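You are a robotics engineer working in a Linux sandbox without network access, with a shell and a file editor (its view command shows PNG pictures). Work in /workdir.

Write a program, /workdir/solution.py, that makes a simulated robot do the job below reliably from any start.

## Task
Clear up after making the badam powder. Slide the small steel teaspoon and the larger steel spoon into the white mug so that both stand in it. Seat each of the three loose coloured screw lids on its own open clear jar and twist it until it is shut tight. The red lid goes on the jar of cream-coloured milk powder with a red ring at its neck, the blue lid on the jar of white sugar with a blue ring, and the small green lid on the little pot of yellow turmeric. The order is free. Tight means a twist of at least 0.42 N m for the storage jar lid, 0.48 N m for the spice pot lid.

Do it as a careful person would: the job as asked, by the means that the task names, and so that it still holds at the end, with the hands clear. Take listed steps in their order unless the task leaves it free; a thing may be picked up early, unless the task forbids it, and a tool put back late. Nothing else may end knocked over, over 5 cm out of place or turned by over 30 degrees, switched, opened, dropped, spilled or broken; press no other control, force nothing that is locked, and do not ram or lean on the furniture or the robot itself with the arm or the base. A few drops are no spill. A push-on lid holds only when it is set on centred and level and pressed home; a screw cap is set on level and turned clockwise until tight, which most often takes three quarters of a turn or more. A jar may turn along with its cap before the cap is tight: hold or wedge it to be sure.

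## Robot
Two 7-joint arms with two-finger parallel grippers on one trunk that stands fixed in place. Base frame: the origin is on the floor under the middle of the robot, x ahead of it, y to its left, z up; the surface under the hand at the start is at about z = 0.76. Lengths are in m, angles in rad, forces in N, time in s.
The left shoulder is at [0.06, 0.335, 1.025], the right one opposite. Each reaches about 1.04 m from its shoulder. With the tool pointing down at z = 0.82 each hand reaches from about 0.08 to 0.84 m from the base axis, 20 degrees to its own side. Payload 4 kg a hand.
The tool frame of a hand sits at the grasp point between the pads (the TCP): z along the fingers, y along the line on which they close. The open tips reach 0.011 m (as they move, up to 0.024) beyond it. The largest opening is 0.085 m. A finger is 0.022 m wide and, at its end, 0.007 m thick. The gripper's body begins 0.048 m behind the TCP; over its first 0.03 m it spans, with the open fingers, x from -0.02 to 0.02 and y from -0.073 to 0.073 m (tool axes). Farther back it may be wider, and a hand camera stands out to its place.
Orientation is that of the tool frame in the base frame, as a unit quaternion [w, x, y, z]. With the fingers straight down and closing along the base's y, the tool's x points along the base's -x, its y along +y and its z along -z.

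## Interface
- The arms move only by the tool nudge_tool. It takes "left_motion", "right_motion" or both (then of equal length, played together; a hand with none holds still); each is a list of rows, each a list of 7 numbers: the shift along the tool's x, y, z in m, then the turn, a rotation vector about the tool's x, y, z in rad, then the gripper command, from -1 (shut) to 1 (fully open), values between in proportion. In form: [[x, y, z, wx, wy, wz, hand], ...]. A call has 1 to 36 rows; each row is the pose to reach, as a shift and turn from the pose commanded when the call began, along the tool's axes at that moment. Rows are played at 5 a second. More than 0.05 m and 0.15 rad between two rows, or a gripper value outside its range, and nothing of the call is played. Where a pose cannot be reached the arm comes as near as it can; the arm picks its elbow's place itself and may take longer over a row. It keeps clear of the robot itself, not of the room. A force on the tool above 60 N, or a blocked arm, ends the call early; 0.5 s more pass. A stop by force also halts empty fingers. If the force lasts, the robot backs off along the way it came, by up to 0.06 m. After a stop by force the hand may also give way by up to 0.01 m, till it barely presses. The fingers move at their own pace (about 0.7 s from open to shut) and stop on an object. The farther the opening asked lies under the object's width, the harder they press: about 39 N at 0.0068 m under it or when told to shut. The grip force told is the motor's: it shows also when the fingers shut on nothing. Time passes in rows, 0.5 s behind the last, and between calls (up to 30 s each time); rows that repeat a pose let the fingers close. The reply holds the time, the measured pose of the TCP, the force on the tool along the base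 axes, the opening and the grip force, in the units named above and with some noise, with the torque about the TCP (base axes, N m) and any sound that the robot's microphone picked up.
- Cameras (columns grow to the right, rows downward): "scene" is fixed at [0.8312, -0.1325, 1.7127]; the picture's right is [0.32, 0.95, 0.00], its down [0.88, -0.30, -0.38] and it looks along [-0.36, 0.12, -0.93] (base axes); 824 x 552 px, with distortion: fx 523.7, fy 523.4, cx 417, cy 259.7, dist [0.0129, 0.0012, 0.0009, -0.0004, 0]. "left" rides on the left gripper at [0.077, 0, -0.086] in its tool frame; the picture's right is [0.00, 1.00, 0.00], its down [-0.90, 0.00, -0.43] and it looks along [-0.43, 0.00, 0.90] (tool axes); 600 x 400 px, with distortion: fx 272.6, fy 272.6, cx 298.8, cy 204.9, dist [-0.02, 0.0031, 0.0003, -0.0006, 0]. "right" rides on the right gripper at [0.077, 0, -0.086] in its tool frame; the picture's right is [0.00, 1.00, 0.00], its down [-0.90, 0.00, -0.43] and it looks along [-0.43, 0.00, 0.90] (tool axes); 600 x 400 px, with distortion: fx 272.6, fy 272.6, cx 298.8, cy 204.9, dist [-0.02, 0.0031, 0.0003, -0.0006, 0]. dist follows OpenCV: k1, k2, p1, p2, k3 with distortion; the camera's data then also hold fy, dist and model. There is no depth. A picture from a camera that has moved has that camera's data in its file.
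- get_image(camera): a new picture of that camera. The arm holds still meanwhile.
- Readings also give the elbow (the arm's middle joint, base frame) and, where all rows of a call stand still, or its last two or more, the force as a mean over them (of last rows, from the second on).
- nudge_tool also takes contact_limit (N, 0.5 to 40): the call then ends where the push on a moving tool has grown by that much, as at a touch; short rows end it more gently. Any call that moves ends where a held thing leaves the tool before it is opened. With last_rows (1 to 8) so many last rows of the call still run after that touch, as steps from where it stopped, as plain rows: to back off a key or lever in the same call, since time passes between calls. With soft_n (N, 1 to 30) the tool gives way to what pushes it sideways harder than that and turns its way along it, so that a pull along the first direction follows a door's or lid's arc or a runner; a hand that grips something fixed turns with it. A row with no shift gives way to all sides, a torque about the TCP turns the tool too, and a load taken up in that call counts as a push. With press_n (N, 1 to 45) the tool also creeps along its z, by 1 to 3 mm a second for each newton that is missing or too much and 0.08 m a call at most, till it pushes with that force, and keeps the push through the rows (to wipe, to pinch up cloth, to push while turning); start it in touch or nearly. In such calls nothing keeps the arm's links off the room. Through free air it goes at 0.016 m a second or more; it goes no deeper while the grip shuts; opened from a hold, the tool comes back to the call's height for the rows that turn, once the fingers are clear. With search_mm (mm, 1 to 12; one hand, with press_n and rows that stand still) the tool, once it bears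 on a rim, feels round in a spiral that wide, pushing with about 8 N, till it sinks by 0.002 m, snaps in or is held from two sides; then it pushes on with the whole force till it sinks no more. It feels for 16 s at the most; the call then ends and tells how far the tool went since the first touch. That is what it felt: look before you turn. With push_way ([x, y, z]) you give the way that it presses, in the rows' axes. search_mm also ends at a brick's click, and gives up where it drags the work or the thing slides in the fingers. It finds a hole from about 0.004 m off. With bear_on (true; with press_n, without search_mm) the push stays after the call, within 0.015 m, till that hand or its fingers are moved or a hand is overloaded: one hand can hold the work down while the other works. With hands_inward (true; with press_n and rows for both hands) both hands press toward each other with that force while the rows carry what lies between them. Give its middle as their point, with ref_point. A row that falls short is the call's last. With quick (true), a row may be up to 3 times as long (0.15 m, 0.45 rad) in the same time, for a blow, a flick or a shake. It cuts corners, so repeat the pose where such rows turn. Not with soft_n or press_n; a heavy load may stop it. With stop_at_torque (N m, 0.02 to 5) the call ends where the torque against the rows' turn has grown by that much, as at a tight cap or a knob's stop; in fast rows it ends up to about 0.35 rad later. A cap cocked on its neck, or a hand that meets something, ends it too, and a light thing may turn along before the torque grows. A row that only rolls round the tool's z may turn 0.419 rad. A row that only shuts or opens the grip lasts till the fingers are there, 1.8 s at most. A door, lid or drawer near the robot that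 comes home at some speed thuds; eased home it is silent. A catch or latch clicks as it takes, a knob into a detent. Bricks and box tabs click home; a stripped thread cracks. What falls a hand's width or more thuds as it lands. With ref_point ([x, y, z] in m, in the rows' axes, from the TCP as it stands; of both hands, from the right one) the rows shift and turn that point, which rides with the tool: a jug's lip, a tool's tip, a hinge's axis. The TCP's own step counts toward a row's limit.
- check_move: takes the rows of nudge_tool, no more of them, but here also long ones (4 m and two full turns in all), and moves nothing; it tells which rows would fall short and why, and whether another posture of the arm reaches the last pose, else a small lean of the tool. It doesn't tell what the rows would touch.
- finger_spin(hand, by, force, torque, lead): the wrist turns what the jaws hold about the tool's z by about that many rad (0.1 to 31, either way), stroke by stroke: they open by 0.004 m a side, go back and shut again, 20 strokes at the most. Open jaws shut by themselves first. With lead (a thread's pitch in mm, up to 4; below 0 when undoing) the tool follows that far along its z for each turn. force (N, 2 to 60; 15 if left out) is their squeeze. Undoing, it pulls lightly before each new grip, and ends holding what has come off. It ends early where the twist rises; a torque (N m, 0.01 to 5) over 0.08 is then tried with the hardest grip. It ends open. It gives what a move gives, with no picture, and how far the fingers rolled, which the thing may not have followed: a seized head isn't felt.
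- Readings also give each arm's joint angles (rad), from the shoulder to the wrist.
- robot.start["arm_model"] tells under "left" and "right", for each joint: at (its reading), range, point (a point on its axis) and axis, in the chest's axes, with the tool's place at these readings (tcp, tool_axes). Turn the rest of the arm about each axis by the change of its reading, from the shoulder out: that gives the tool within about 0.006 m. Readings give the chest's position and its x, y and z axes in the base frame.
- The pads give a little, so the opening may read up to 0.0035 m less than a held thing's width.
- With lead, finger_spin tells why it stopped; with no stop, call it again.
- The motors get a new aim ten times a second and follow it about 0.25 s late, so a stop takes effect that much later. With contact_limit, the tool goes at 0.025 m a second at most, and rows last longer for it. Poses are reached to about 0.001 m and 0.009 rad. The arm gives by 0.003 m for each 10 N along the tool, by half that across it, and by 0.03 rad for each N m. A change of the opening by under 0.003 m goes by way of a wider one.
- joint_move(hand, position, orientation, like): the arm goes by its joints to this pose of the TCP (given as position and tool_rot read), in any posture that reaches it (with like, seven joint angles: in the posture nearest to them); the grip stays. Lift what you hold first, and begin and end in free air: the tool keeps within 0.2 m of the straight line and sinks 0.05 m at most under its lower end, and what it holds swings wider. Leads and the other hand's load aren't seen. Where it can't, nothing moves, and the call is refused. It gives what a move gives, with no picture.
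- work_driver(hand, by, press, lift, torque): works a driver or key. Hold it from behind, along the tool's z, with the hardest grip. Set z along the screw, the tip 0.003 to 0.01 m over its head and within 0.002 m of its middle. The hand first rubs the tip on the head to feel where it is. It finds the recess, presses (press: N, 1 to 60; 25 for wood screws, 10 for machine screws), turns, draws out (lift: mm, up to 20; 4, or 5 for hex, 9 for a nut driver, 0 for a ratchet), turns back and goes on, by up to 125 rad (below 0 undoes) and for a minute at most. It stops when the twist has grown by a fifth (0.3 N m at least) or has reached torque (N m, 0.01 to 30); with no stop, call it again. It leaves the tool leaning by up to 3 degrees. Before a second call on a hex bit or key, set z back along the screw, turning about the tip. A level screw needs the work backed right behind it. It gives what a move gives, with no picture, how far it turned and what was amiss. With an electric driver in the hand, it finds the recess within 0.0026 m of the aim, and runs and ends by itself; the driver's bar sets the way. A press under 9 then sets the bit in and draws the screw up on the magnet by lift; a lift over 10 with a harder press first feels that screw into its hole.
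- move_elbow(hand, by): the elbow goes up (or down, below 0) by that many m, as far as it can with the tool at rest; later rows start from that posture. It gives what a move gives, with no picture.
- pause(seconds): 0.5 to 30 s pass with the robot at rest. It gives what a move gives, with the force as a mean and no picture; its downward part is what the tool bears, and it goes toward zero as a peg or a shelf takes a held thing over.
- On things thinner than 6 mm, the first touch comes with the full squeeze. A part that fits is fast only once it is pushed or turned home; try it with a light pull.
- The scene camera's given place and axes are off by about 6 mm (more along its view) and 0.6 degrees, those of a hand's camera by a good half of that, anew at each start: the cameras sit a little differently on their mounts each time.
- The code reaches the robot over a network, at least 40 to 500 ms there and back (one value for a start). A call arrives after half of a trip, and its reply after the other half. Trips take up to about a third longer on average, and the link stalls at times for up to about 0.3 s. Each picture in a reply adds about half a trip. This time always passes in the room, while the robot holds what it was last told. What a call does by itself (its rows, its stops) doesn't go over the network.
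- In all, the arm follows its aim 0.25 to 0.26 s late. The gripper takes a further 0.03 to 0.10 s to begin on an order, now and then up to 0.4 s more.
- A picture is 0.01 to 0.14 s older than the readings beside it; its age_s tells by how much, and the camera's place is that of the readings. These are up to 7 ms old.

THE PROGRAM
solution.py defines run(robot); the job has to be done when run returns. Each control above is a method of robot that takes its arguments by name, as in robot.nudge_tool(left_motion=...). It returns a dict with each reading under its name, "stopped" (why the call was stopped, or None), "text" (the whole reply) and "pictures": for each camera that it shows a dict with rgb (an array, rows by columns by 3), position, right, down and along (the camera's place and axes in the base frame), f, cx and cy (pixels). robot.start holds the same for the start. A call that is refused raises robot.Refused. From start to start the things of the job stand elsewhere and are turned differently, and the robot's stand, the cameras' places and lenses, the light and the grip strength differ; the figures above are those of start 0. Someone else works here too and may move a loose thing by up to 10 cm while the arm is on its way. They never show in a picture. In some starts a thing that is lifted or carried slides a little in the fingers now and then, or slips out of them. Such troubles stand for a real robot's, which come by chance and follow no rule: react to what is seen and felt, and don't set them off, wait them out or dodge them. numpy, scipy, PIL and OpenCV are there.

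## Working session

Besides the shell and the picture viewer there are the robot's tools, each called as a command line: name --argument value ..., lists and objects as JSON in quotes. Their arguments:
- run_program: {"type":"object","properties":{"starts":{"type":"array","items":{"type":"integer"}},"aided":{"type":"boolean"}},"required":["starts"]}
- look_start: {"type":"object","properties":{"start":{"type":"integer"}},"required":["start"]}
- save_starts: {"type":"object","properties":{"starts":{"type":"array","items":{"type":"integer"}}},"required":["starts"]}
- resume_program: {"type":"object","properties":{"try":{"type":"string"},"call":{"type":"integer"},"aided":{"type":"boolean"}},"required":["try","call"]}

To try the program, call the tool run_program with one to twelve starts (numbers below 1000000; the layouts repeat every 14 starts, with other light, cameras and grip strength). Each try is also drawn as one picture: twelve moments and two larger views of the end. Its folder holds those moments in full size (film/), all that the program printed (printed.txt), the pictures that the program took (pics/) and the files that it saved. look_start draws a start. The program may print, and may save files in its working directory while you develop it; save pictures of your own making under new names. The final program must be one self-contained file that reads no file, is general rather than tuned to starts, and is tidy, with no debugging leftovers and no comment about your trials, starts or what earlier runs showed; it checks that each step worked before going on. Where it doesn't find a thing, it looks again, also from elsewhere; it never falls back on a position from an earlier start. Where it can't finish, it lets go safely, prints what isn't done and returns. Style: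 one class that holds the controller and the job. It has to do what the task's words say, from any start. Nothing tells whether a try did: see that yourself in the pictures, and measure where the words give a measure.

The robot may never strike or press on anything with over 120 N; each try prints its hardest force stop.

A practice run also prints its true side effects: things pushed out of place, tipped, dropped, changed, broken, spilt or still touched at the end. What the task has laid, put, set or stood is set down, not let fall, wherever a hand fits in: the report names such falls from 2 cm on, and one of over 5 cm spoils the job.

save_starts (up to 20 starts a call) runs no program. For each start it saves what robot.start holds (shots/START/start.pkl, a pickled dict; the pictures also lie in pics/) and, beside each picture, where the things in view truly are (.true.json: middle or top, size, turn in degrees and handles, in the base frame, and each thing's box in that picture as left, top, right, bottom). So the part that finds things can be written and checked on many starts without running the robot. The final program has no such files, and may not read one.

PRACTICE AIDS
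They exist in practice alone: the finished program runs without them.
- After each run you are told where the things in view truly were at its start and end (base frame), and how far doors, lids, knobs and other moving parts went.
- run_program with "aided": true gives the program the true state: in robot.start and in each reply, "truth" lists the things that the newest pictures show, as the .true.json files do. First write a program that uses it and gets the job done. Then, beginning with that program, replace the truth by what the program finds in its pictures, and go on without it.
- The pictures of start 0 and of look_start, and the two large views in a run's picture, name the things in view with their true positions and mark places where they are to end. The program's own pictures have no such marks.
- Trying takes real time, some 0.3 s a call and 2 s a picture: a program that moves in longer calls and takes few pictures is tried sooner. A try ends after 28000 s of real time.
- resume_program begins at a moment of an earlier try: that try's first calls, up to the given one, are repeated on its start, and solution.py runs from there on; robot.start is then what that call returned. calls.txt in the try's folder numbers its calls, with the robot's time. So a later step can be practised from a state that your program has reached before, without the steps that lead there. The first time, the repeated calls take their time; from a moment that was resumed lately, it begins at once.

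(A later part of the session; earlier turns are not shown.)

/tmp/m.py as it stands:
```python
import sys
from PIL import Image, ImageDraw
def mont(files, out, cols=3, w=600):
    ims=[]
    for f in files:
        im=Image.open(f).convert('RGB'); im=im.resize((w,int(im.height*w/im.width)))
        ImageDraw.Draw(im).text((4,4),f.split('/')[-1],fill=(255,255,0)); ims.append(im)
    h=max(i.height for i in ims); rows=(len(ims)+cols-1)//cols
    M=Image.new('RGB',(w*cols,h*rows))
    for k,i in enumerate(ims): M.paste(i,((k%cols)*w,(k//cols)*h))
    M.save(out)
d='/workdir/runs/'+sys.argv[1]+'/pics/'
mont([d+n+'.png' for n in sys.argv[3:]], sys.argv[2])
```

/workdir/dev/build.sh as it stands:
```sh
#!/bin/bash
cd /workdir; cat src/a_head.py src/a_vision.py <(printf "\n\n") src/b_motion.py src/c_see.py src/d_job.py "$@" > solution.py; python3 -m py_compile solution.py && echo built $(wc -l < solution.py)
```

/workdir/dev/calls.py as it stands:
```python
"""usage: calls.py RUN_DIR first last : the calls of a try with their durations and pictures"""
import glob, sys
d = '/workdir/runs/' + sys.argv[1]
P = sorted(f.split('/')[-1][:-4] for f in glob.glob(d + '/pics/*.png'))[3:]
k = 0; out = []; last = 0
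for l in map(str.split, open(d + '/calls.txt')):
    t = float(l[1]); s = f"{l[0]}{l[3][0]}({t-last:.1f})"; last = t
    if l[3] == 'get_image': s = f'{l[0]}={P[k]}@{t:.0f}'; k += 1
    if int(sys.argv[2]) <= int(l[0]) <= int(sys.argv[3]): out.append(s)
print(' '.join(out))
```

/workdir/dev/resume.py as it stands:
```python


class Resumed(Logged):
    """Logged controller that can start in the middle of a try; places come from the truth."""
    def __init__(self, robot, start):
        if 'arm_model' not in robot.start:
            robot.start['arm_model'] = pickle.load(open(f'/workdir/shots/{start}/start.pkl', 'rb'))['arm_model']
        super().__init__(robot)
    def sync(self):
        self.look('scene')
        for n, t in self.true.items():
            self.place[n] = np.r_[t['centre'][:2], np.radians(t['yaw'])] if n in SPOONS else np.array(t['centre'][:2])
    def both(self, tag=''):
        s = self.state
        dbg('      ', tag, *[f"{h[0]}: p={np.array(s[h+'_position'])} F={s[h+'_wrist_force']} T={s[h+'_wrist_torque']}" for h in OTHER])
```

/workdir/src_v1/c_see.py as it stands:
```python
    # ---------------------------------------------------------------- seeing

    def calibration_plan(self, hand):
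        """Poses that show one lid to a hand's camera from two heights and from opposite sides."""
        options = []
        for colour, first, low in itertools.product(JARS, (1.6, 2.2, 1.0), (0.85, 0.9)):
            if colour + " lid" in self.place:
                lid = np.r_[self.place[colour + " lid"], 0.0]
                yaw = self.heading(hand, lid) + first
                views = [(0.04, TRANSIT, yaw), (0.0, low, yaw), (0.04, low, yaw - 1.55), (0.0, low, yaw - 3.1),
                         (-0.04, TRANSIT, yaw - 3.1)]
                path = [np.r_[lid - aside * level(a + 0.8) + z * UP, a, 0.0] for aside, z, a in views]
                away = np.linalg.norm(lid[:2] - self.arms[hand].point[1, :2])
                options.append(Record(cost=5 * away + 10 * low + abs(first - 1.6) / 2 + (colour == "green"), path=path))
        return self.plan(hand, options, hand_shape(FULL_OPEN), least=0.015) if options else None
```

```bash
cd /workdir; cat runs/044_start329011/printed.txt; python3 dev/calls.py 044_start329011 340 380; dev/build.sh dev/logged.py dev/resume.py dev/rs_fail044.py
```

```text
The red lid is tight: it bore a twist of 0.59 N m.
The blue lid is tight: it bore a twist of 0.61 N m.
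Setback: the right arm stopped on its way: stopped (right hand): the held thing left the tool; the commanded pose is now the measured one.
Setback: the fingers missed the teaspoon.
Setback: the right arm stopped on its way: stopped (right hand): the held thing left the tool; the commanded pose is now the measured one.
The green lid is tight: it bore a twist of 0.64 N m.
Setback: the right hand stopped short: stopped in row 7 (right hand): the held thing left the tool; the commanded pose is now the measured one.
While clearing the hands: nudge_tool was refused: row 1 steps farther than a row can; nothing moved.
Setback: the right arm stopped on its way: stopped (right hand): the held thing left the tool; the commanded pose is now the measured one.
Setback: the teaspoon is not to be seen where it was.
Setback: the teaspoon is not to be seen where it was.
Setback: the right hand stopped short: stopped in row 6 (right hand): the force on the tool passed its limit at 67 N (the readings are from after the stop); the commanded pose is now the measured one.
Setback: the teaspoon is not to be seen where it was.
Setback: the teaspoon is not to be seen where it was.
Not done: the teaspoon is not in the mug.
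340=384_right@733 341n(2.3) 342=386_right@736 343n(2.3) 344n(2.0) 345n(1.9) 346n(1.5) 347n(1.8) 348n(1.7) 349n(1.5) 350n(1.6) 351n(1.4) 352n(2.5) 353j(6.4) 354j(1.6) 355j(5.0) 356=403_scene@767 357n(1.8) 358=405_scene@769 359j(9.8) 360=407_left@780 361j(4.7) 362=409_left@784 363j(4.7) 364=411_scene@790 365j(7.3) 366n(1.4) 367=414_right@798 368n(2.9) 369=416_right@802 370n(2.2) 371n(1.4) 372n(1.2) 373j(6.5) 374=421_scene@813 375j(9.9) 376=423_left@824 377j(4.8) 378=425_left@829 379j(4.5) 380=427_left@833
built 1716
```

resume_program --try "044_start329011" --call 356 --aided true

```text
start 329011: the program crashed; ended at 774 s after 1 calls; force stops 0; side effects: milk powder jar was pushed out of place; picture: runs/055_start329011/film.png
truly, at the start (base frame, m): teaspoon middle [0.414, 0.007, 0.767], turned 23.0 degrees; mug top [0.735, 0.179, 0.767], turned -75.0 degrees; spoon middle [0.411, 0.103, 0.769], turned 176.0 degrees; storage jar middle [0.62, 0.0, 0.821], turned -90.0 degrees; storage jar middle [0.63, 0.2, 0.821], turned -90.0 degrees; spice pot middle [0.678, -0.183, 0.804], turned -56.0 degrees; storage jar lid middle [0.48, 0.3, 0.767], turned -90.0 degrees; storage jar lid middle [0.45, -0.12, 0.767], turned -90.0 degrees; spice pot lid middle [0.5, -0.27, 0.767], turned -90.0 degrees; mug middle [0.74, 0.162, 0.807], turned -75.0 degrees; big grinder jar lid middle [0.671, -0.346, 0.78], turned -70.0 degrees
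truly, at the end (base frame, m): teaspoon middle [0.678, 0.01, 0.767], turned 63.0 degrees; mug top [0.735, 0.179, 0.767], turned -75.0 degrees; spoon middle [0.749, 0.203, 0.843], turned -131.0 degrees; storage jar middle [0.46, -0.121, 0.821], turned -80.0 degrees; storage jar middle [0.627, 0.2, 0.821], turned -87.0 degrees; spice pot middle [0.681, -0.178, 0.804], turned -58.0 degrees; storage jar lid middle [0.46, -0.121, 0.879], turned 21.0 degrees; storage jar lid middle [0.627, 0.2, 0.879], turned 13.0 degrees; dial middle [0.67, -0.525, 0.808], turned to 0.0 degrees (shut 0.0, open 355.0)
truly, parts that move: dial turns from 0 (shut) to 355 (open) degrees: 0 at the start, 0 to 0 on the way, 0 at the end; kitchen scale tare button slides from 0 (shut) to 2 (open) mm: -0 at the start, -0 to -0 on the way, -0 at the end; mixer speed dial turns from 0 (shut) to 120 (open) degrees: 0 at the start, 0 to 0 on the way, 0 at the end; mixer pulse button slides from 0 (shut) to 4 (open) mm: -0 at the start, -0 to -0 on the way, -0 at the end
Traceback (most recent call last):
  File "solution.py", line 1705, in run
    first = c.true['green lid']['centre'][2] < 0.8; d = D[0 if first else 11]
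            ~~~~~~^^^^^^^^^^^^^
KeyError: 'green lid'
```

```bash
cd /workdir; cp final_050.py solution.py; python3 dev/calls.py 044_start329011 300 520; ls runs/055_start329011/pics
```

```text
300=342_scene@634 301j(9.4) 302n(1.2) 303=345_left@645 304n(1.7) 305=347_left@647 306n(1.8) 307n(1.6) 308n(2.2) 309n(5.6) 310n(1.1) 311n(1.6) 312n(1.8) 313n(1.5) 314n(1.2) 315j(5.4) 316j(10.0) 317n(1.4) 318=361_right@683 319n(2.2) 320=363_right@685 321n(2.1) 322n(2.0) 323n(1.4) 324n(2.0) 325n(1.0) 326n(1.0) 327n(1.7) 328n(1.2) 329n(1.0) 330n(1.4) 331n(2.1) 332n(1.6) 333n(1.2) 334n(1.2) 335j(9.6) 336=380_scene@716 337=381_scene@721 338j(10.2) 339n(1.9) 340=384_right@733 341n(2.3) 342=386_right@736 343n(2.3) 344n(2.0) 345n(1.9) 346n(1.5) 347n(1.8) 348n(1.7) 349n(1.5) 350n(1.6) 351n(1.4) 352n(2.5) 353j(6.4) 354j(1.6) 355j(5.0) 356=403_scene@767 357n(1.8) 358=405_scene@769 359j(9.8) 360=407_left@780 361j(4.7) 362=409_left@784 363j(4.7) 364=411_scene@790 365j(7.3) 366n(1.4) 367=414_right@798 368n(2.9) 369=416_right@802 370n(2.2) 371n(1.4) 372n(1.2) 373j(6.5) 374=421_scene@813 375j(9.9) 376=423_left@824 377j(4.8) 378=425_left@829 379j(4.5) 380=427_left@833 381j(3.4) 382=429_left@837 383j(5.7) 384=431_scene@843 385j(4.3) 386n(1.4) 387=434_right@849 388n(2.8) 389=436_right@852 390n(2.3) 391n(1.4) 392n(1.2) 393j(3.9) 394=441_scene@861 395j(10.0) 396=443_left@872 397j(4.7) 398=445_left@877 399j(4.4) 400=447_left@881 401j(3.3) 402=449_left@885 403j(5.4) 404j(5.6) 405=452_right@896 406j(4.4) 407=454_right@901 408j(4.0) 409=456_right@905 410j(3.6) 411=459_right@909 412j(5.6) 413=461_scene@915 414j(7.9) 415n(1.4) 416=464_right@925 417n(2.2) 418=466_right@927 419n(2.2) 420n(1.8) 421n(1.4) 422n(1.6) 423j(5.6) 424=472_scene@940 425=473_scene@944 426j(7.3) 427n(1.4) 428=476_right@954 429n(2.6) 430=478_right@956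 431n(2.2) 432n(1.4) 433n(1.2) 434j(5.5) 435=483_scene@967 436j(10.3) 437=485_left@978 438j(4.8) 439=487_left@983 440j(4.2) 441=489_left@987 442j(3.3) 443=491_left@991 444j(5.7) 445j(5.6) 446=494_right@1002 447j(4.5) 448=496_right@1007 449j(4.3) 450=498_right@1012 451j(3.3) 452=500_right@1015 453j(5.7) 454=503_scene@1021 455j(7.1) 456n(1.4) 457=506_right@1030 458n(2.8) 459=508_right@1033 460n(2.0) 461n(1.5) 462n(1.2) 463j(5.4) 464=513_scene@1044 465j(9.0) 466=515_left@1053 467j(4.5) 468=517_left@1058 469j(4.3) 470=519_left@1062 471j(3.5) 472=521_left@1066 473j(5.4) 474j(5.6) 475=524_right@1078 476j(4.6) 477=526_right@1082 478j(4.3) 479=528_right@1087 480j(3.3) 481=530_right@1091 482j(5.3) 483j(5.6) 484n(1.2) 485=535_left@1103 486n(1.6) 487=537_left@1105 488n(1.8) 489n(1.6) 490n(1.7) 491n(5.6) 492n(1.1) 493n(1.6) 494n(1.8) 495n(1.5) 496n(1.2) 497j(4.5) 498=548_scene@1128 499j(9.5) 500=550_left@1137 501j(4.7) 502=552_left@1142 503j(4.1) 504=554_left@1147 505j(3.3) 506=556_left@1150 507j(5.4) 508j(5.7) 509=559_right@1162 510j(4.8) 511=561_right@1167 512j(4.3) 513=563_right@1172 514j(3.6) 515=565_right@1175 516j(5.5)
406_scene.json
406_scene.png
407_scene.json
407_scene.png
```

```bash
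cd /workdir; python3 /tmp/m.py 044_start329011 /tmp/a.png 403_scene 405_scene 411_scene 414_right 416_right 421_scene
```

```text
(no output)
```

View /tmp/a.png

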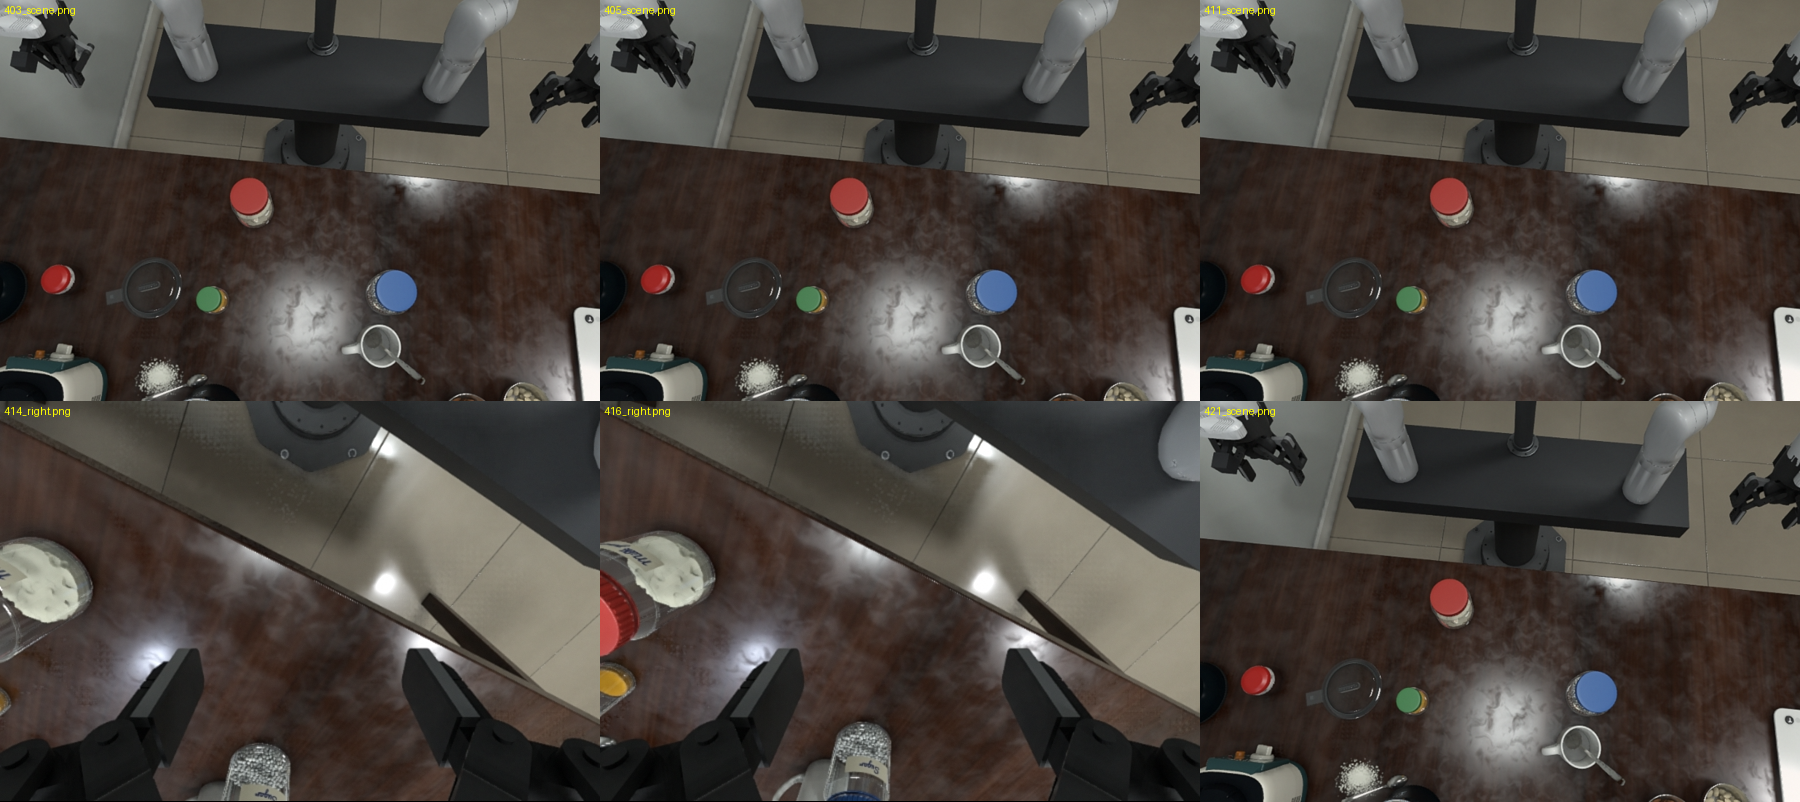

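```bash
cd /workdir; dev/build.sh; awk 'length>120' solution.py; diff final_050.py solution.py; cp solution.py final_056.py; cp -r src src_bak10
```

```text
built 1578
496,497c496,498
<             here = np.tile(self.pose(hand, paths[0, 0, 3]), (len(paths), 1, 1))
<             paths = np.concatenate([here, paths], 1)
---
>             here = self.pose(hand, paths[0, 0, 3])
>             paths = np.concatenate([np.tile(here, (len(paths), 1, 1)), paths], 1)
>             paths = shifted(paths, self.chain(hand, q[0])[0] - here[:3])  # from where the joints have the tool
656c657,658
<             options.append(Record(cost=10 * abs(back - 0.04) + 4 * pull + steepen / 2, path=[out, half, top]))
---
>             first = out if back else (3 * out + half) / 4  # a stretched arm has to draw in from the outset
>             options.append(Record(cost=10 * abs(back - 0.04) + 4 * pull + steepen / 2, path=[first, half, top]))
```

run_program --starts '[800011,800112,800212,800321,800410,800507,800607,800715,800805,800906,801002,801112]'

```text
start 800011: the program ran to its end; ended at 592 s after 273 calls; force stops 0; side effects: none; picture: runs/056_start800011/film.png
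truly, at the start (base frame, m): teaspoon middle [0.534, -0.008, 0.767], turned -75.0 degrees; mug top [0.809, 0.028, 0.767], turned -121.0 degrees; spoon middle [0.524, 0.139, 0.769], turned -21.0 degrees; storage jar middle [0.67, -0.05, 0.821], turned -90.0 degrees; storage jar middle [0.68, 0.15, 0.821], turned -90.0 degrees; spice pot middle [0.725, -0.226, 0.804], turned -126.0 degrees; storage jar lid middle [0.5, -0.17, 0.767], turned -90.0 degrees; spice pot lid middle [0.55, -0.32, 0.767], turned -90.0 degrees; storage jar lid middle [0.53, 0.25, 0.767], turned -90.0 degrees; big grinder jar lid middle [0.721, -0.396, 0.78], turned -70.0 degrees
truly, at the end (base frame, m): teaspoon middle [0.826, 0.013, 0.829], turned -179.0 degrees; mug top [0.811, 0.027, 0.767], turned -125.0 degrees; spoon middle [0.84, 0.034, 0.845], turned 174.0 degrees; storage jar middle [0.669, -0.044, 0.821], turned -91.0 degrees; storage jar middle [0.678, 0.151, 0.821], turned -86.0 degrees; spice pot middle [0.73, -0.218, 0.804], turned -131.0 degrees
truly, parts that move: kitchen scale tare button slides from 0 (shut) to 2 (open) mm: -0 at the start, -0 to -0 on the way, -0 at the end; mixer speed dial turns from 0 (shut) to 120 (open) degrees: 0 at the start, 0 to 0 on the way, 0 at the end; mixer pulse button slides from 0 (shut) to 4 (open) mm: -0 at the start, -0 to -0 on the way, -0 at the end; dial turns from 0 (shut) to 355 (open) degrees: 0 at the start, 0 to 0 on the way, 0 at the end
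The red lid is tight: it bore a twist of 0.59 N m.
The blue lid is tight: it bore a twist of 0.57 N m.
The green lid is tight: it bore a twist of 0.64 N m.

start 800112: the program ran to its end; ended at 620 s after 297 calls; force stops 0; side effects: none; picture: runs/056_start800112/film.png
truly, at the start (base frame, m): teaspoon middle [0.552, 0.059, 0.767], turned 89.0 degrees; mug top [0.899, 0.042, 0.767], turned 16.0 degrees; spoon middle [0.529, 0.171, 0.769], turned 2.0 degrees; storage jar middle [0.72, 0.05, 0.821], turned -90.0 degrees; storage jar middle [0.73, 0.25, 0.821], turned -90.0 degrees; spice pot middle [0.784, -0.147, 0.804], turned -2.0 degrees; storage jar lid middle [0.58, 0.35, 0.767], turned -90.0 degrees; storage jar lid middle [0.55, -0.07, 0.767], turned -90.0 degrees; spice pot lid middle [0.6, -0.22, 0.767], turned -90.0 degrees
truly, at the end (base frame, m): teaspoon middle [0.922, 0.042, 0.829], turned -127.0 degrees; mug top [0.899, 0.042, 0.767], turned 15.0 degrees; spoon middle [0.927, 0.035, 0.844], turned 149.0 degrees; storage jar middle [0.721, 0.051, 0.821], turned -85.0 degrees; storage jar middle [0.729, 0.255, 0.821], turned -86.0 degrees; spice pot middle [0.79, -0.143, 0.804], turned -5.0 degrees
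truly, parts that move: kitchen scale tare button slides from 0 (shut) to 2 (open) mm: -0 at the start, -0 to -0 on the way, -0 at the end; dial turns from 0 (shut) to 355 (open) degrees: 0 at the start, 0 to 0 on the way, 0 at the end; mixer speed dial turns from 0 (shut) to 120 (open) degrees: 0 at the start, 0 to 0 on the way, 0 at the end; big grinder jar lid pin slides from 0 (shut) to 3 (open) mm: -0 at the start, -0 to -0 on the way, -0 at the end; mixer pulse button slides from 0 (shut) to 4 (open) mm: -0 at the start, -0 to -0 on the way, -0 at the end
The red lid is tight: it bore a twist of 0.54 N m.
The blue lid is tight: it bore a twist of 0.57 N m.
The green lid is tight: it bore a twist of 0.65 N m.

start 800212: the program ran to its end; ended at 652 s after 298 calls; force stops 0; side effects: none; picture: runs/056_start800212/film.png
truly, at the start (base frame, m): teaspoon middle [0.587, -0.018, 0.767], turned -85.0 degrees; mug top [0.878, 0.071, 0.767], turned 170.0 degrees; spoon middle [0.484, 0.117, 0.769], turned -168.0 degrees; storage jar middle [0.67, 0.0, 0.821], turned -90.0 degrees; storage jar middle [0.68, 0.2, 0.821], turned -90.0 degrees; spice pot middle [0.645, -0.185, 0.804], turned 155.0 degrees; storage jar lid middle [0.5, -0.12, 0.767], turned -90.0 degrees; spice pot lid middle [0.55, -0.27, 0.767], turned -90.0 degrees; storage jar lid middle [0.53, 0.3, 0.767], turned -90.0 degrees
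truly, at the end (base frame, m): teaspoon middle [0.892, 0.055, 0.83], turned 167.0 degrees; mug top [0.878, 0.071, 0.767], turned 170.0 degrees; spoon middle [0.907, 0.071, 0.845], turned 161.0 degrees; storage jar middle [0.667, 0.004, 0.821], turned -91.0 degrees; storage jar middle [0.681, 0.204, 0.821], turned -90.0 degrees; spice pot middle [0.647, -0.178, 0.804], turned 152.0 degrees
truly, parts that move: kitchen scale tare button slides from 0 (shut) to 2 (open) mm: -0 at the start, -0 to -0 on the way, -0 at the end; dial turns from 0 (shut) to 355 (open) degrees: 0 at the start, 0 to 0 on the way, 0 at the end; mixer speed dial turns from 0 (shut) to 120 (open) degrees: 0 at the start, 0 to 0 on the way, 0 at the end
The red lid is tight: it bore a twist of 0.59 N m.
The blue lid is tight: it bore a twist of 0.58 N m.
The green lid is tight: it bore a twist of 0.64 N m.

start 800321: the program ran to its end; ended at 554 s after 275 calls; force stops 0; side effects: none; picture: runs/056_start800321/film.png
truly, at the start (base frame, m): teaspoon middle [0.414, 0.007, 0.767], turned 23.0 degrees; mug top [0.735, 0.179, 0.767], turned -75.0 degrees; spoon middle [0.411, 0.103, 0.769], turned 176.0 degrees; storage jar middle [0.62, 0.0, 0.821], turned -90.0 degrees; storage jar middle [0.63, 0.2, 0.821], turned -90.0 degrees; spice pot middle [0.678, -0.183, 0.804], turned -56.0 degrees; storage jar lid middle [0.45, -0.12, 0.767], turned -90.0 degrees; spice pot lid middle [0.5, -0.27, 0.767], turned -90.0 degrees; storage jar lid middle [0.48, 0.3, 0.767], turned -90.0 degrees; big grinder jar lid middle [0.671, -0.346, 0.78], turned -70.0 degrees
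truly, at the end (base frame, m): teaspoon middle [0.744, 0.199, 0.83], turned -91.0 degrees; mug top [0.735, 0.179, 0.767], turned -76.0 degrees; spoon middle [0.731, 0.207, 0.844], turned -99.0 degrees; storage jar middle [0.625, 0.005, 0.821], turned -90.0 degrees; storage jar middle [0.63, 0.201, 0.821], turned -102.0 degrees; spice pot middle [0.681, -0.177, 0.804], turned -58.0 degrees; storage jar lid middle [0.63, 0.201, 0.879], turned 0.0 degrees; dial middle [0.67, -0.525, 0.808], turned to 0.0 degrees (shut 0.0, open 355.0)
truly, parts that move: dial turns from 0 (shut) to 355 (open) degrees: 0 at the start, 0 to 0 on the way, 0 at the end; kitchen scale tare button slides from 0 (shut) to 2 (open) mm: -0 at the start, -0 to -0 on the way, -0 at the end; mixer speed dial turns from 0 (shut) to 120 (open) degrees: 0 at the start, 0 to 0 on the way, 0 at the end
The red lid is tight: it bore a twist of 0.63 N m.
The blue lid is tight: it bore a twist of 0.59 N m.
The green lid is tight: it bore a twist of 0.63 N m.

start 800410: the program ran to its end; ended at 650 s after 273 calls; force stops 0; side effects: none; picture: runs/056_start800410/film.png
truly, at the start (base frame, m): teaspoon middle [0.386, -0.063, 0.767], turned -22.0 degrees; mug top [0.88, -0.057, 0.767], turned 21.0 degrees; spoon middle [0.43, 0.083, 0.769], turned 143.0 degrees; storage jar middle [0.62, -0.05, 0.821], turned -90.0 degrees; storage jar middle [0.63, 0.15, 0.821], turned -90.0 degrees; spice pot middle [0.676, -0.224, 0.804], turned -12.0 degrees; storage jar lid middle [0.48, 0.25, 0.767], turned -90.0 degrees; storage jar lid middle [0.45, -0.17, 0.767], turned -90.0 degrees; spice pot lid middle [0.5, -0.32, 0.767], turned -90.0 degrees
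truly, at the end (base frame, m): teaspoon middle [0.899, -0.059, 0.828], turned -136.0 degrees; mug top [0.88, -0.057, 0.767], turned 21.0 degrees; spoon middle [0.907, -0.064, 0.843], turned 153.0 degrees; storage jar middle [0.616, -0.041, 0.821], turned -100.0 degrees; storage jar middle [0.629, 0.152, 0.821], turned -89.0 degrees; spice pot middle [0.678, -0.216, 0.804], turned -15.0 degrees
truly, parts that move: kitchen scale tare button slides from 0 (shut) to 2 (open) mm: -0 at the start, -0 to -0 on the way, -0 at the end; dial turns from 0 (shut) to 355 (open) degrees: 0 at the start, 0 to 0 on the way, 0 at the end; mixer speed dial turns from 0 (shut) to 120 (open) degrees: 0 at the start, 0 to 0 on the way, 0 at the end; big grinder jar lid pin slides from 0 (shut) to 3 (open) mm: -0 at the start, -0 to -0 on the way, -0 at the end; mixer pulse button slides from 0 (shut) to 4 (open) mm: -0 at the start, -0 to -0 on the way, -0 at the end
The red lid is tight: it bore a twist of 0.58 N m.
The blue lid is tight: it bore a twist of 0.61 N m.
The green lid is tight: it bore a twist of 0.63 N m.

start 800507: the program ran to its end; ended at 682 s after 289 calls; force stops 0; side effects: none; picture: runs/056_start800507/film.png
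truly, at the start (base frame, m): teaspoon middle [0.476, -0.055, 0.767], turned 87.0 degrees; mug top [0.859, 0.166, 0.767], turned 19.0 degrees; spoon middle [0.481, 0.276, 0.769], turned 79.0 degrees; storage jar middle [0.72, 0.05, 0.821], turned -90.0 degrees; storage jar middle [0.73, 0.25, 0.821], turned -90.0 degrees; spice pot middle [0.689, -0.115, 0.804], turned 107.0 degrees; storage jar lid middle [0.55, -0.07, 0.767], turned -90.0 degrees; storage jar lid middle [0.58, 0.35, 0.767], turned -90.0 degrees
truly, at the end (base frame, m): teaspoon middle [0.873, 0.158, 0.827], turned -159.0 degrees; mug top [0.859, 0.166, 0.767], turned 19.0 degrees; spoon middle [0.885, 0.178, 0.845], turned -176.0 degrees; storage jar middle [0.723, 0.05, 0.821], turned -94.0 degrees; storage jar middle [0.73, 0.253, 0.821], turned -89.0 degrees; spice pot middle [0.693, -0.109, 0.804], turned 104.0 degrees
truly, parts that move: kitchen scale tare button slides from 0 (shut) to 2 (open) mm: -0 at the start, -0 to -0 on the way, -0 at the end; dial turns from 0 (shut) to 355 (open) degrees: 0 at the start, 0 to 0 on the way, 0 at the end; mixer pulse button slides from 0 (shut) to 4 (open) mm: -0 at the start, -0 to -0 on the way, -0 at the end
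The red lid is tight: it bore a twist of 0.56 N m.
The blue lid is tight: it bore a twist of 0.63 N m.
The green lid is tight: it bore a twist of 0.61 N m.

start 800607: the program ran to its end; ended at 587 s after 290 calls; force stops 0; side effects: none; picture: runs/056_start800607/film.png
truly, at the start (base frame, m): teaspoon middle [0.378, 0.178, 0.767], turned -135.0 degrees; mug top [0.862, 0.039, 0.767], turned 120.0 degrees; spoon middle [0.356, 0.368, 0.769], turned -87.0 degrees; storage jar middle [0.62, 0.0, 0.821], turned -90.0 degrees; storage jar middle [0.63, 0.2, 0.821], turned -90.0 degrees; spice pot middle [0.586, -0.149, 0.804], turned -52.0 degrees; storage jar lid middle [0.45, -0.12, 0.767], turned -90.0 degrees; storage jar lid middle [0.48, 0.3, 0.767], turned -90.0 degrees; spice pot lid middle [0.5, -0.27, 0.767], turned -90.0 degrees; big grinder jar lid middle [0.671, -0.346, 0.78], turned -70.0 degrees
truly, at the end (base frame, m): teaspoon middle [0.882, 0.037, 0.829], turned -141.0 degrees; mug top [0.862, 0.039, 0.767], turned 120.0 degrees; spoon middle [0.889, 0.032, 0.843], turned 154.0 degrees; storage jar middle [0.616, 0.008, 0.821], turned -87.0 degrees; storage jar middle [0.629, 0.203, 0.821], turned -86.0 degrees; spice pot middle [0.589, -0.143, 0.804], turned -61.0 degrees; storage jar lid middle [0.629, 0.203, 0.879], turned 12.0 degrees; dial middle [0.67, -0.525, 0.808], turned to 0.0 degrees (shut 0.0, open 355.0)
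truly, parts that move: dial turns from 0 (shut) to 355 (open) degrees: 0 at the start, 0 to 0 on the way, 0 at the end; mixer speed dial turns from 0 (shut) to 120 (open) degrees: 0 at the start, 0 to 0 on the way, 0 at the end; kitchen scale tare button slides from 0 (shut) to 2 (open) mm: -0 at the start, -0 to -0 on the way, -0 at the end; mixer pulse button slides from 0 (shut) to 4 (open) mm: -0 at the start, -0 to -0 on the way, -0 at the end
The red lid is tight: it bore a twist of 0.61 N m.
The blue lid is tight: it bore a twist of 0.55 N m.
Setback: the fingers missed the spoon.
The green lid is tight: it bore a twist of 0.68 N m.

start 800715: the program ran to its end; ended at 537 s after 267 calls; force stops 0; side effects: none; picture: runs/056_start800715/film.png
truly, at the start (base frame, m): teaspoon middle [0.429, -0.019, 0.767], turned -60.0 degrees; mug top [0.981, 0.165, 0.767], turned 144.0 degrees; spoon middle [0.453, 0.14, 0.769], turned -168.0 degrees; storage jar middle [0.67, -0.05, 0.821], turned -90.0 degrees; storage jar middle [0.68, 0.15, 0.821], turned -90.0 degrees; spice pot middle [0.745, -0.233, 0.804], turned -127.0 degrees; storage jar lid middle [0.53, 0.25, 0.767], turned -90.0 degrees; spice pot lid middle [0.55, -0.32, 0.767], turned -90.0 degrees; storage jar lid middle [0.5, -0.17, 0.767], turned -90.0 degrees; big grinder jar lid middle [0.721, -0.396, 0.78], turned -70.0 degrees
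truly, at the end (base frame, m): teaspoon middle [0.999, 0.153, 0.83], turned 176.0 degrees; mug top [0.981, 0.165, 0.767], turned 144.0 degrees; spoon middle [1.01, 0.169, 0.844], turned 170.0 degrees; storage jar middle [0.669, -0.044, 0.821], turned -92.0 degrees; storage jar middle [0.682, 0.151, 0.821], turned -89.0 degrees; spice pot middle [0.75, -0.226, 0.804], turned -131.0 degrees
truly, parts that move: kitchen scale tare button slides from 0 (shut) to 2 (open) mm: -0 at the start, -0 to -0 on the way, -0 at the end; dial turns from 0 (shut) to 355 (open) degrees: 0 at the start, 0 to 0 on the way, 0 at the end; mixer speed dial turns from 0 (shut) to 120 (open) degrees: 0 at the start, 0 to 0 on the way, 0 at the end; mixer pulse button slides from 0 (shut) to 4 (open) mm: -0 at the start, -0 to -0 on the way, -0 at the end; mixer motor coupler turns from 0 (shut) to 360 (open) degrees: -0 at the start, -0 to -0 on the way, -0 at the end
The red lid is tight: it bore a twist of 0.61 N m.
The blue lid is tight: it bore a twist of 0.60 N m.
The green lid is tight: it bore a twist of 0.67 N m.

start 800805: the program ran to its end; ended at 592 s after 289 calls; force stops 0; side effects: none; picture: runs/056_start800805/film.png
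truly, at the start (base frame, m): teaspoon middle [0.447, 0.034, 0.767], turned -179.0 degrees; mug top [0.93, 0.022, 0.767], turned -120.0 degrees; spoon middle [0.514, 0.182, 0.769], turned 176.0 degrees; storage jar middle [0.67, 0.0, 0.821], turned -90.0 degrees; storage jar middle [0.68, 0.2, 0.821], turned -90.0 degrees; spice pot middle [0.738, -0.188, 0.804], turned -9.0 degrees; storage jar lid middle [0.5, -0.12, 0.767], turned -90.0 degrees; spice pot lid middle [0.55, -0.27, 0.767], turned -90.0 degrees; storage jar lid middle [0.53, 0.3, 0.767], turned -90.0 degrees; big grinder jar lid middle [0.721, -0.346, 0.78], turned -70.0 degrees
truly, at the end (base frame, m): teaspoon middle [0.944, 0.007, 0.83], turned 170.0 degrees; mug top [0.93, 0.022, 0.767], turned -120.0 degrees; spoon middle [0.959, 0.02, 0.844], turned 159.0 degrees; storage jar middle [0.667, 0.009, 0.821], turned -82.0 degrees; storage jar middle [0.68, 0.202, 0.821], turned -90.0 degrees; spice pot middle [0.742, -0.182, 0.804], turned -12.0 degrees
truly, parts that move: kitchen scale tare button slides from 0 (shut) to 2 (open) mm: -0 at the start, -0 to -0 on the way, -0 at the end; dial turns from 0 (shut) to 355 (open) degrees: 0 at the start, 0 to 0 on the way, 0 at the end; mixer speed dial turns from 0 (shut) to 120 (open) degrees: 0 at the start, 0 to 0 on the way, 0 at the end; mixer pulse button slides from 0 (shut) to 4 (open) mm: -0 at the start, -0 to -0 on the way, -0 at the end; mixer motor coupler turns from 0 (shut) to 360 (open) degrees: -0 at the start, -0 to -0 on the way, -0 at the end
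The red lid is tight: it bore a twist of 0.59 N m.
The blue lid is tight: it bore a twist of 0.58 N m.
The green lid is tight: it bore a twist of 0.65 N m.

start 800906: the program ran to its end; ended at 605 s after 292 calls; force stops 0; side effects: none; picture: runs/056_start800906/film.png
truly, at the start (base frame, m): teaspoon middle [0.414, 0.218, 0.767], turned -175.0 degrees; mug top [0.838, 0.169, 0.767], turned 152.0 degrees; spoon middle [0.385, 0.051, 0.769], turned -49.0 degrees; storage jar middle [0.62, 0.0, 0.821], turned -90.0 degrees; storage jar middle [0.63, 0.2, 0.821], turned -90.0 degrees; spice pot middle [0.559, -0.173, 0.804], turned 162.0 degrees; storage jar lid middle [0.48, 0.3, 0.767], turned -90.0 degrees; storage jar lid middle [0.45, -0.12, 0.767], turned -90.0 degrees; spice pot lid middle [0.5, -0.27, 0.767], turned -90.0 degrees; mug middle [0.822, 0.177, 0.807], turned 152.0 degrees; big grinder jar lid middle [0.671, -0.346, 0.78], turned -70.0 degrees
truly, at the end (base frame, m): teaspoon middle [0.851, 0.147, 0.832], turned 154.0 degrees; mug top [0.838, 0.168, 0.767], turned 151.0 degrees; spoon middle [0.858, 0.189, 0.844], turned -150.0 degrees; storage jar middle [0.615, 0.007, 0.821], turned -100.0 degrees; storage jar middle [0.632, 0.204, 0.821], turned -89.0 degrees; spice pot middle [0.56, -0.169, 0.804], turned 158.0 degrees; spice pot lid middle [0.56, -0.169, 0.844], turned 12.0 degrees; storage jar lid middle [0.632, 0.204, 0.879], turned 9.0 degrees
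truly, parts that move: dial turns from 0 (shut) to 355 (open) degrees: 0 at the start, 0 to 0 on the way, 0 at the end; kitchen scale tare button slides from 0 (shut) to 2 (open) mm: -0 at the start, -0 to -0 on the way, -0 at the end; mixer speed dial turns from 0 (shut) to 120 (open) degrees: 0 at the start, 0 to 0 on the way, 0 at the end
The red lid is tight: it bore a twist of 0.60 N m.
The blue lid is tight: it bore a twist of 0.59 N m.
Setback: the fingers missed the spoon.
The green lid is tight: it bore a twist of 0.66 N m.

start 801002: the program ran to its end; ended at 629 s after 324 calls; force stops 0; side effects: none; picture: runs/056_start801002/film.png
truly, at the start (base frame, m): teaspoon middle [0.414, 0.022, 0.767], turned 117.0 degrees; mug top [0.927, 0.244, 0.767], turned -78.0 degrees; spoon middle [0.383, 0.276, 0.769], turned 81.0 degrees; storage jar middle [0.62, 0.0, 0.821], turned -90.0 degrees; storage jar middle [0.63, 0.2, 0.821], turned -90.0 degrees; spice pot middle [0.558, -0.171, 0.804], turned 162.0 degrees; storage jar lid middle [0.45, -0.12, 0.767], turned -90.0 degrees; storage jar lid middle [0.48, 0.3, 0.767], turned -90.0 degrees; spice pot lid middle [0.5, -0.27, 0.767], turned -90.0 degrees; big grinder jar lid middle [0.671, -0.346, 0.78], turned -70.0 degrees; big grinder jar middle [0.92, -0.177, 0.833], turned -90.0 degrees
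truly, at the end (base frame, m): teaspoon middle [0.948, 0.235, 0.831], turned -169.0 degrees; mug top [0.927, 0.244, 0.767], turned -78.0 degrees; spoon middle [0.956, 0.249, 0.845], turned 172.0 degrees; storage jar middle [0.62, 0.004, 0.821], turned -91.0 degrees; storage jar middle [0.63, 0.197, 0.821], turned -101.0 degrees; spice pot middle [0.566, -0.165, 0.804], turned 160.0 degrees; spice pot lid middle [0.566, -0.165, 0.844], turned 12.0 degrees; storage jar lid middle [0.63, 0.197, 0.879], turned -3.0 degrees
truly, parts that move: dial turns from 0 (shut) to 355 (open) degrees: 0 at the start, 0 to 0 on the way, 0 at the end; kitchen scale tare button slides from 0 (shut) to 2 (open) mm: -0 at the start, -0 to -0 on the way, -0 at the end; mixer speed dial turns from 0 (shut) to 120 (open) degrees: 0 at the start, 0 to 0 on the way, 0 at the end
The red lid is tight: it bore a twist of 0.56 N m.
The blue lid is tight: it bore a twist of 0.55 N m.
Setback: the left hand stopped short: stopped in row 8 (left hand): the held thing left the tool; the commanded pose is now the measured one.
Setback: the left hand stopped short: stopped in row 10 (left hand): the held thing left the tool; the commanded pose is now the measured one.
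The green lid is tight: it bore a twist of 0.65 N m.

start 801112: the program ran to its end; ended at 644 s after 278 calls; force stops 0; side effects: none; picture: runs/056_start801112/film.png
truly, at the start (base frame, m): teaspoon middle [0.467, 0.057, 0.767], turned 133.0 degrees; mug top [0.94, 0.107, 0.767], turned 147.0 degrees; spoon middle [0.5, 0.15, 0.769], turned 0.0 degrees; storage jar middle [0.67, 0.0, 0.821], turned -90.0 degrees; storage jar middle [0.68, 0.2, 0.821], turned -90.0 degrees; spice pot middle [0.604, -0.156, 0.804], turned -129.0 degrees; storage jar lid middle [0.5, -0.12, 0.767], turned -90.0 degrees; storage jar lid middle [0.53, 0.3, 0.767], turned -90.0 degrees; spice pot lid middle [0.55, -0.27, 0.767], turned -90.0 degrees
truly, at the end (base frame, m): teaspoon middle [0.953, 0.089, 0.83], turned 175.0 degrees; mug top [0.94, 0.107, 0.767], turned 147.0 degrees; spoon middle [0.969, 0.107, 0.844], turned 166.0 degrees; storage jar middle [0.666, 0.009, 0.821], turned -100.0 degrees; storage jar middle [0.679, 0.195, 0.821], turned -104.0 degrees; spice pot middle [0.605, -0.145, 0.804], turned -131.0 degrees
truly, parts that move: kitchen scale tare button slides from 0 (shut) to 2 (open) mm: -0 at the start, -0 to -0 on the way, -0 at the end; dial turns from 0 (shut) to 355 (open) degrees: 0 at the start, 0 to 0 on the way, 0 at the end; mixer speed dial turns from 0 (shut) to 120 (open) degrees: 0 at the start, 0 to 0 on the way, 0 at the end; mixer pulse button slides from 0 (shut) to 4 (open) mm: -0 at the start, -0 to -0 on the way, -0 at the end; mixer motor coupler turns from 0 (shut) to 360 (open) degrees: -0 at the start, -0 to -0 on the way, -0 at the end
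The red lid is tight: it bore a twist of 0.56 N m.
The blue lid is tight: it bore a twist of 0.53 N m.
The green lid is tight: it bore a twist of 0.65 N m.
```

```bash
cd /workdir; python3 dev/ends.py 056; python3 dev/calls.py 056_start801002 150 270
```

```text
150n(1.6) 151n(1.6) 152n(1.6) 153n(1.4) 154n(1.2) 155n(1.2) 156n(1.6) 157n(1.4) 158n(0.8) 159n(1.8) 160n(1.1) 161n(2.7) 162j(5.0) 163n(1.6) 164n(1.3) 165n(1.0) 166j(3.4) 167=198_scene@322 168=199_scene@324 169j(5.0) 170n(3.3) 171=202_left@333 172n(4.1) 173=204_left@337 174n(2.1) 175n(4.5) 176n(1.3) 177n(1.2) 178n(1.7) 179n(1.2) 180n(1.2) 181n(1.5) 182n(1.0) 183n(0.9) 184n(1.2) 185n(3.2) 186j(4.2) 187=220_left@362 188n(2.5) 189n(5.6) 190n(1.0) 191n(1.6) 192n(1.2) 193n(1.5) 194j(5.5) 195=228_scene@381 196=229_scene@382 197=230_scene@384 198j(3.6) 199n(3.4) 200=233_left@391 201n(4.3) 202=235_left@396 203n(2.2) 204n(4.6) 205n(1.2) 206n(1.2) 207n(1.7) 208n(0.8) 209n(1.6) 210n(1.0) 211n(1.0) 212n(0.8) 213n(1.2) 214n(2.1) 215n(0.8) 216n(1.2) 217n(1.4) 218j(3.1) 219=253_scene@422 220=254_scene@426 221j(3.8) 222n(3.3) 223=257_left@434 224n(4.3) 225=259_left@438 226n(2.3) 227n(4.6) 228n(1.2) 229n(1.2) 230n(1.8) 231n(0.8) 232n(1.0) 233n(1.0) 234n(1.0) 235n(1.0) 236n(1.2) 237n(2.5) 238n(1.3) 239n(1.2) 240n(1.1) 241j(3.0) 242=277_scene@464 243=278_scene@469 244j(3.6) 245n(3.3) 246=281_left@476 247n(4.3) 248=283_left@481 249n(2.1) 250n(4.6) 251n(1.2) 252n(1.7) 253n(1.3) 254n(1.6) 255n(0.8) 256n(1.0) 257n(0.8) 258n(1.2) 259n(3.2) 260j(4.7) 261=297_left@505 262n(2.7) 263n(5.7) 264n(1.3) 265n(1.6) 266n(1.2) 267n(1.1) 268j(5.4) 269=306_scene@524 270=307_scene@524
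```

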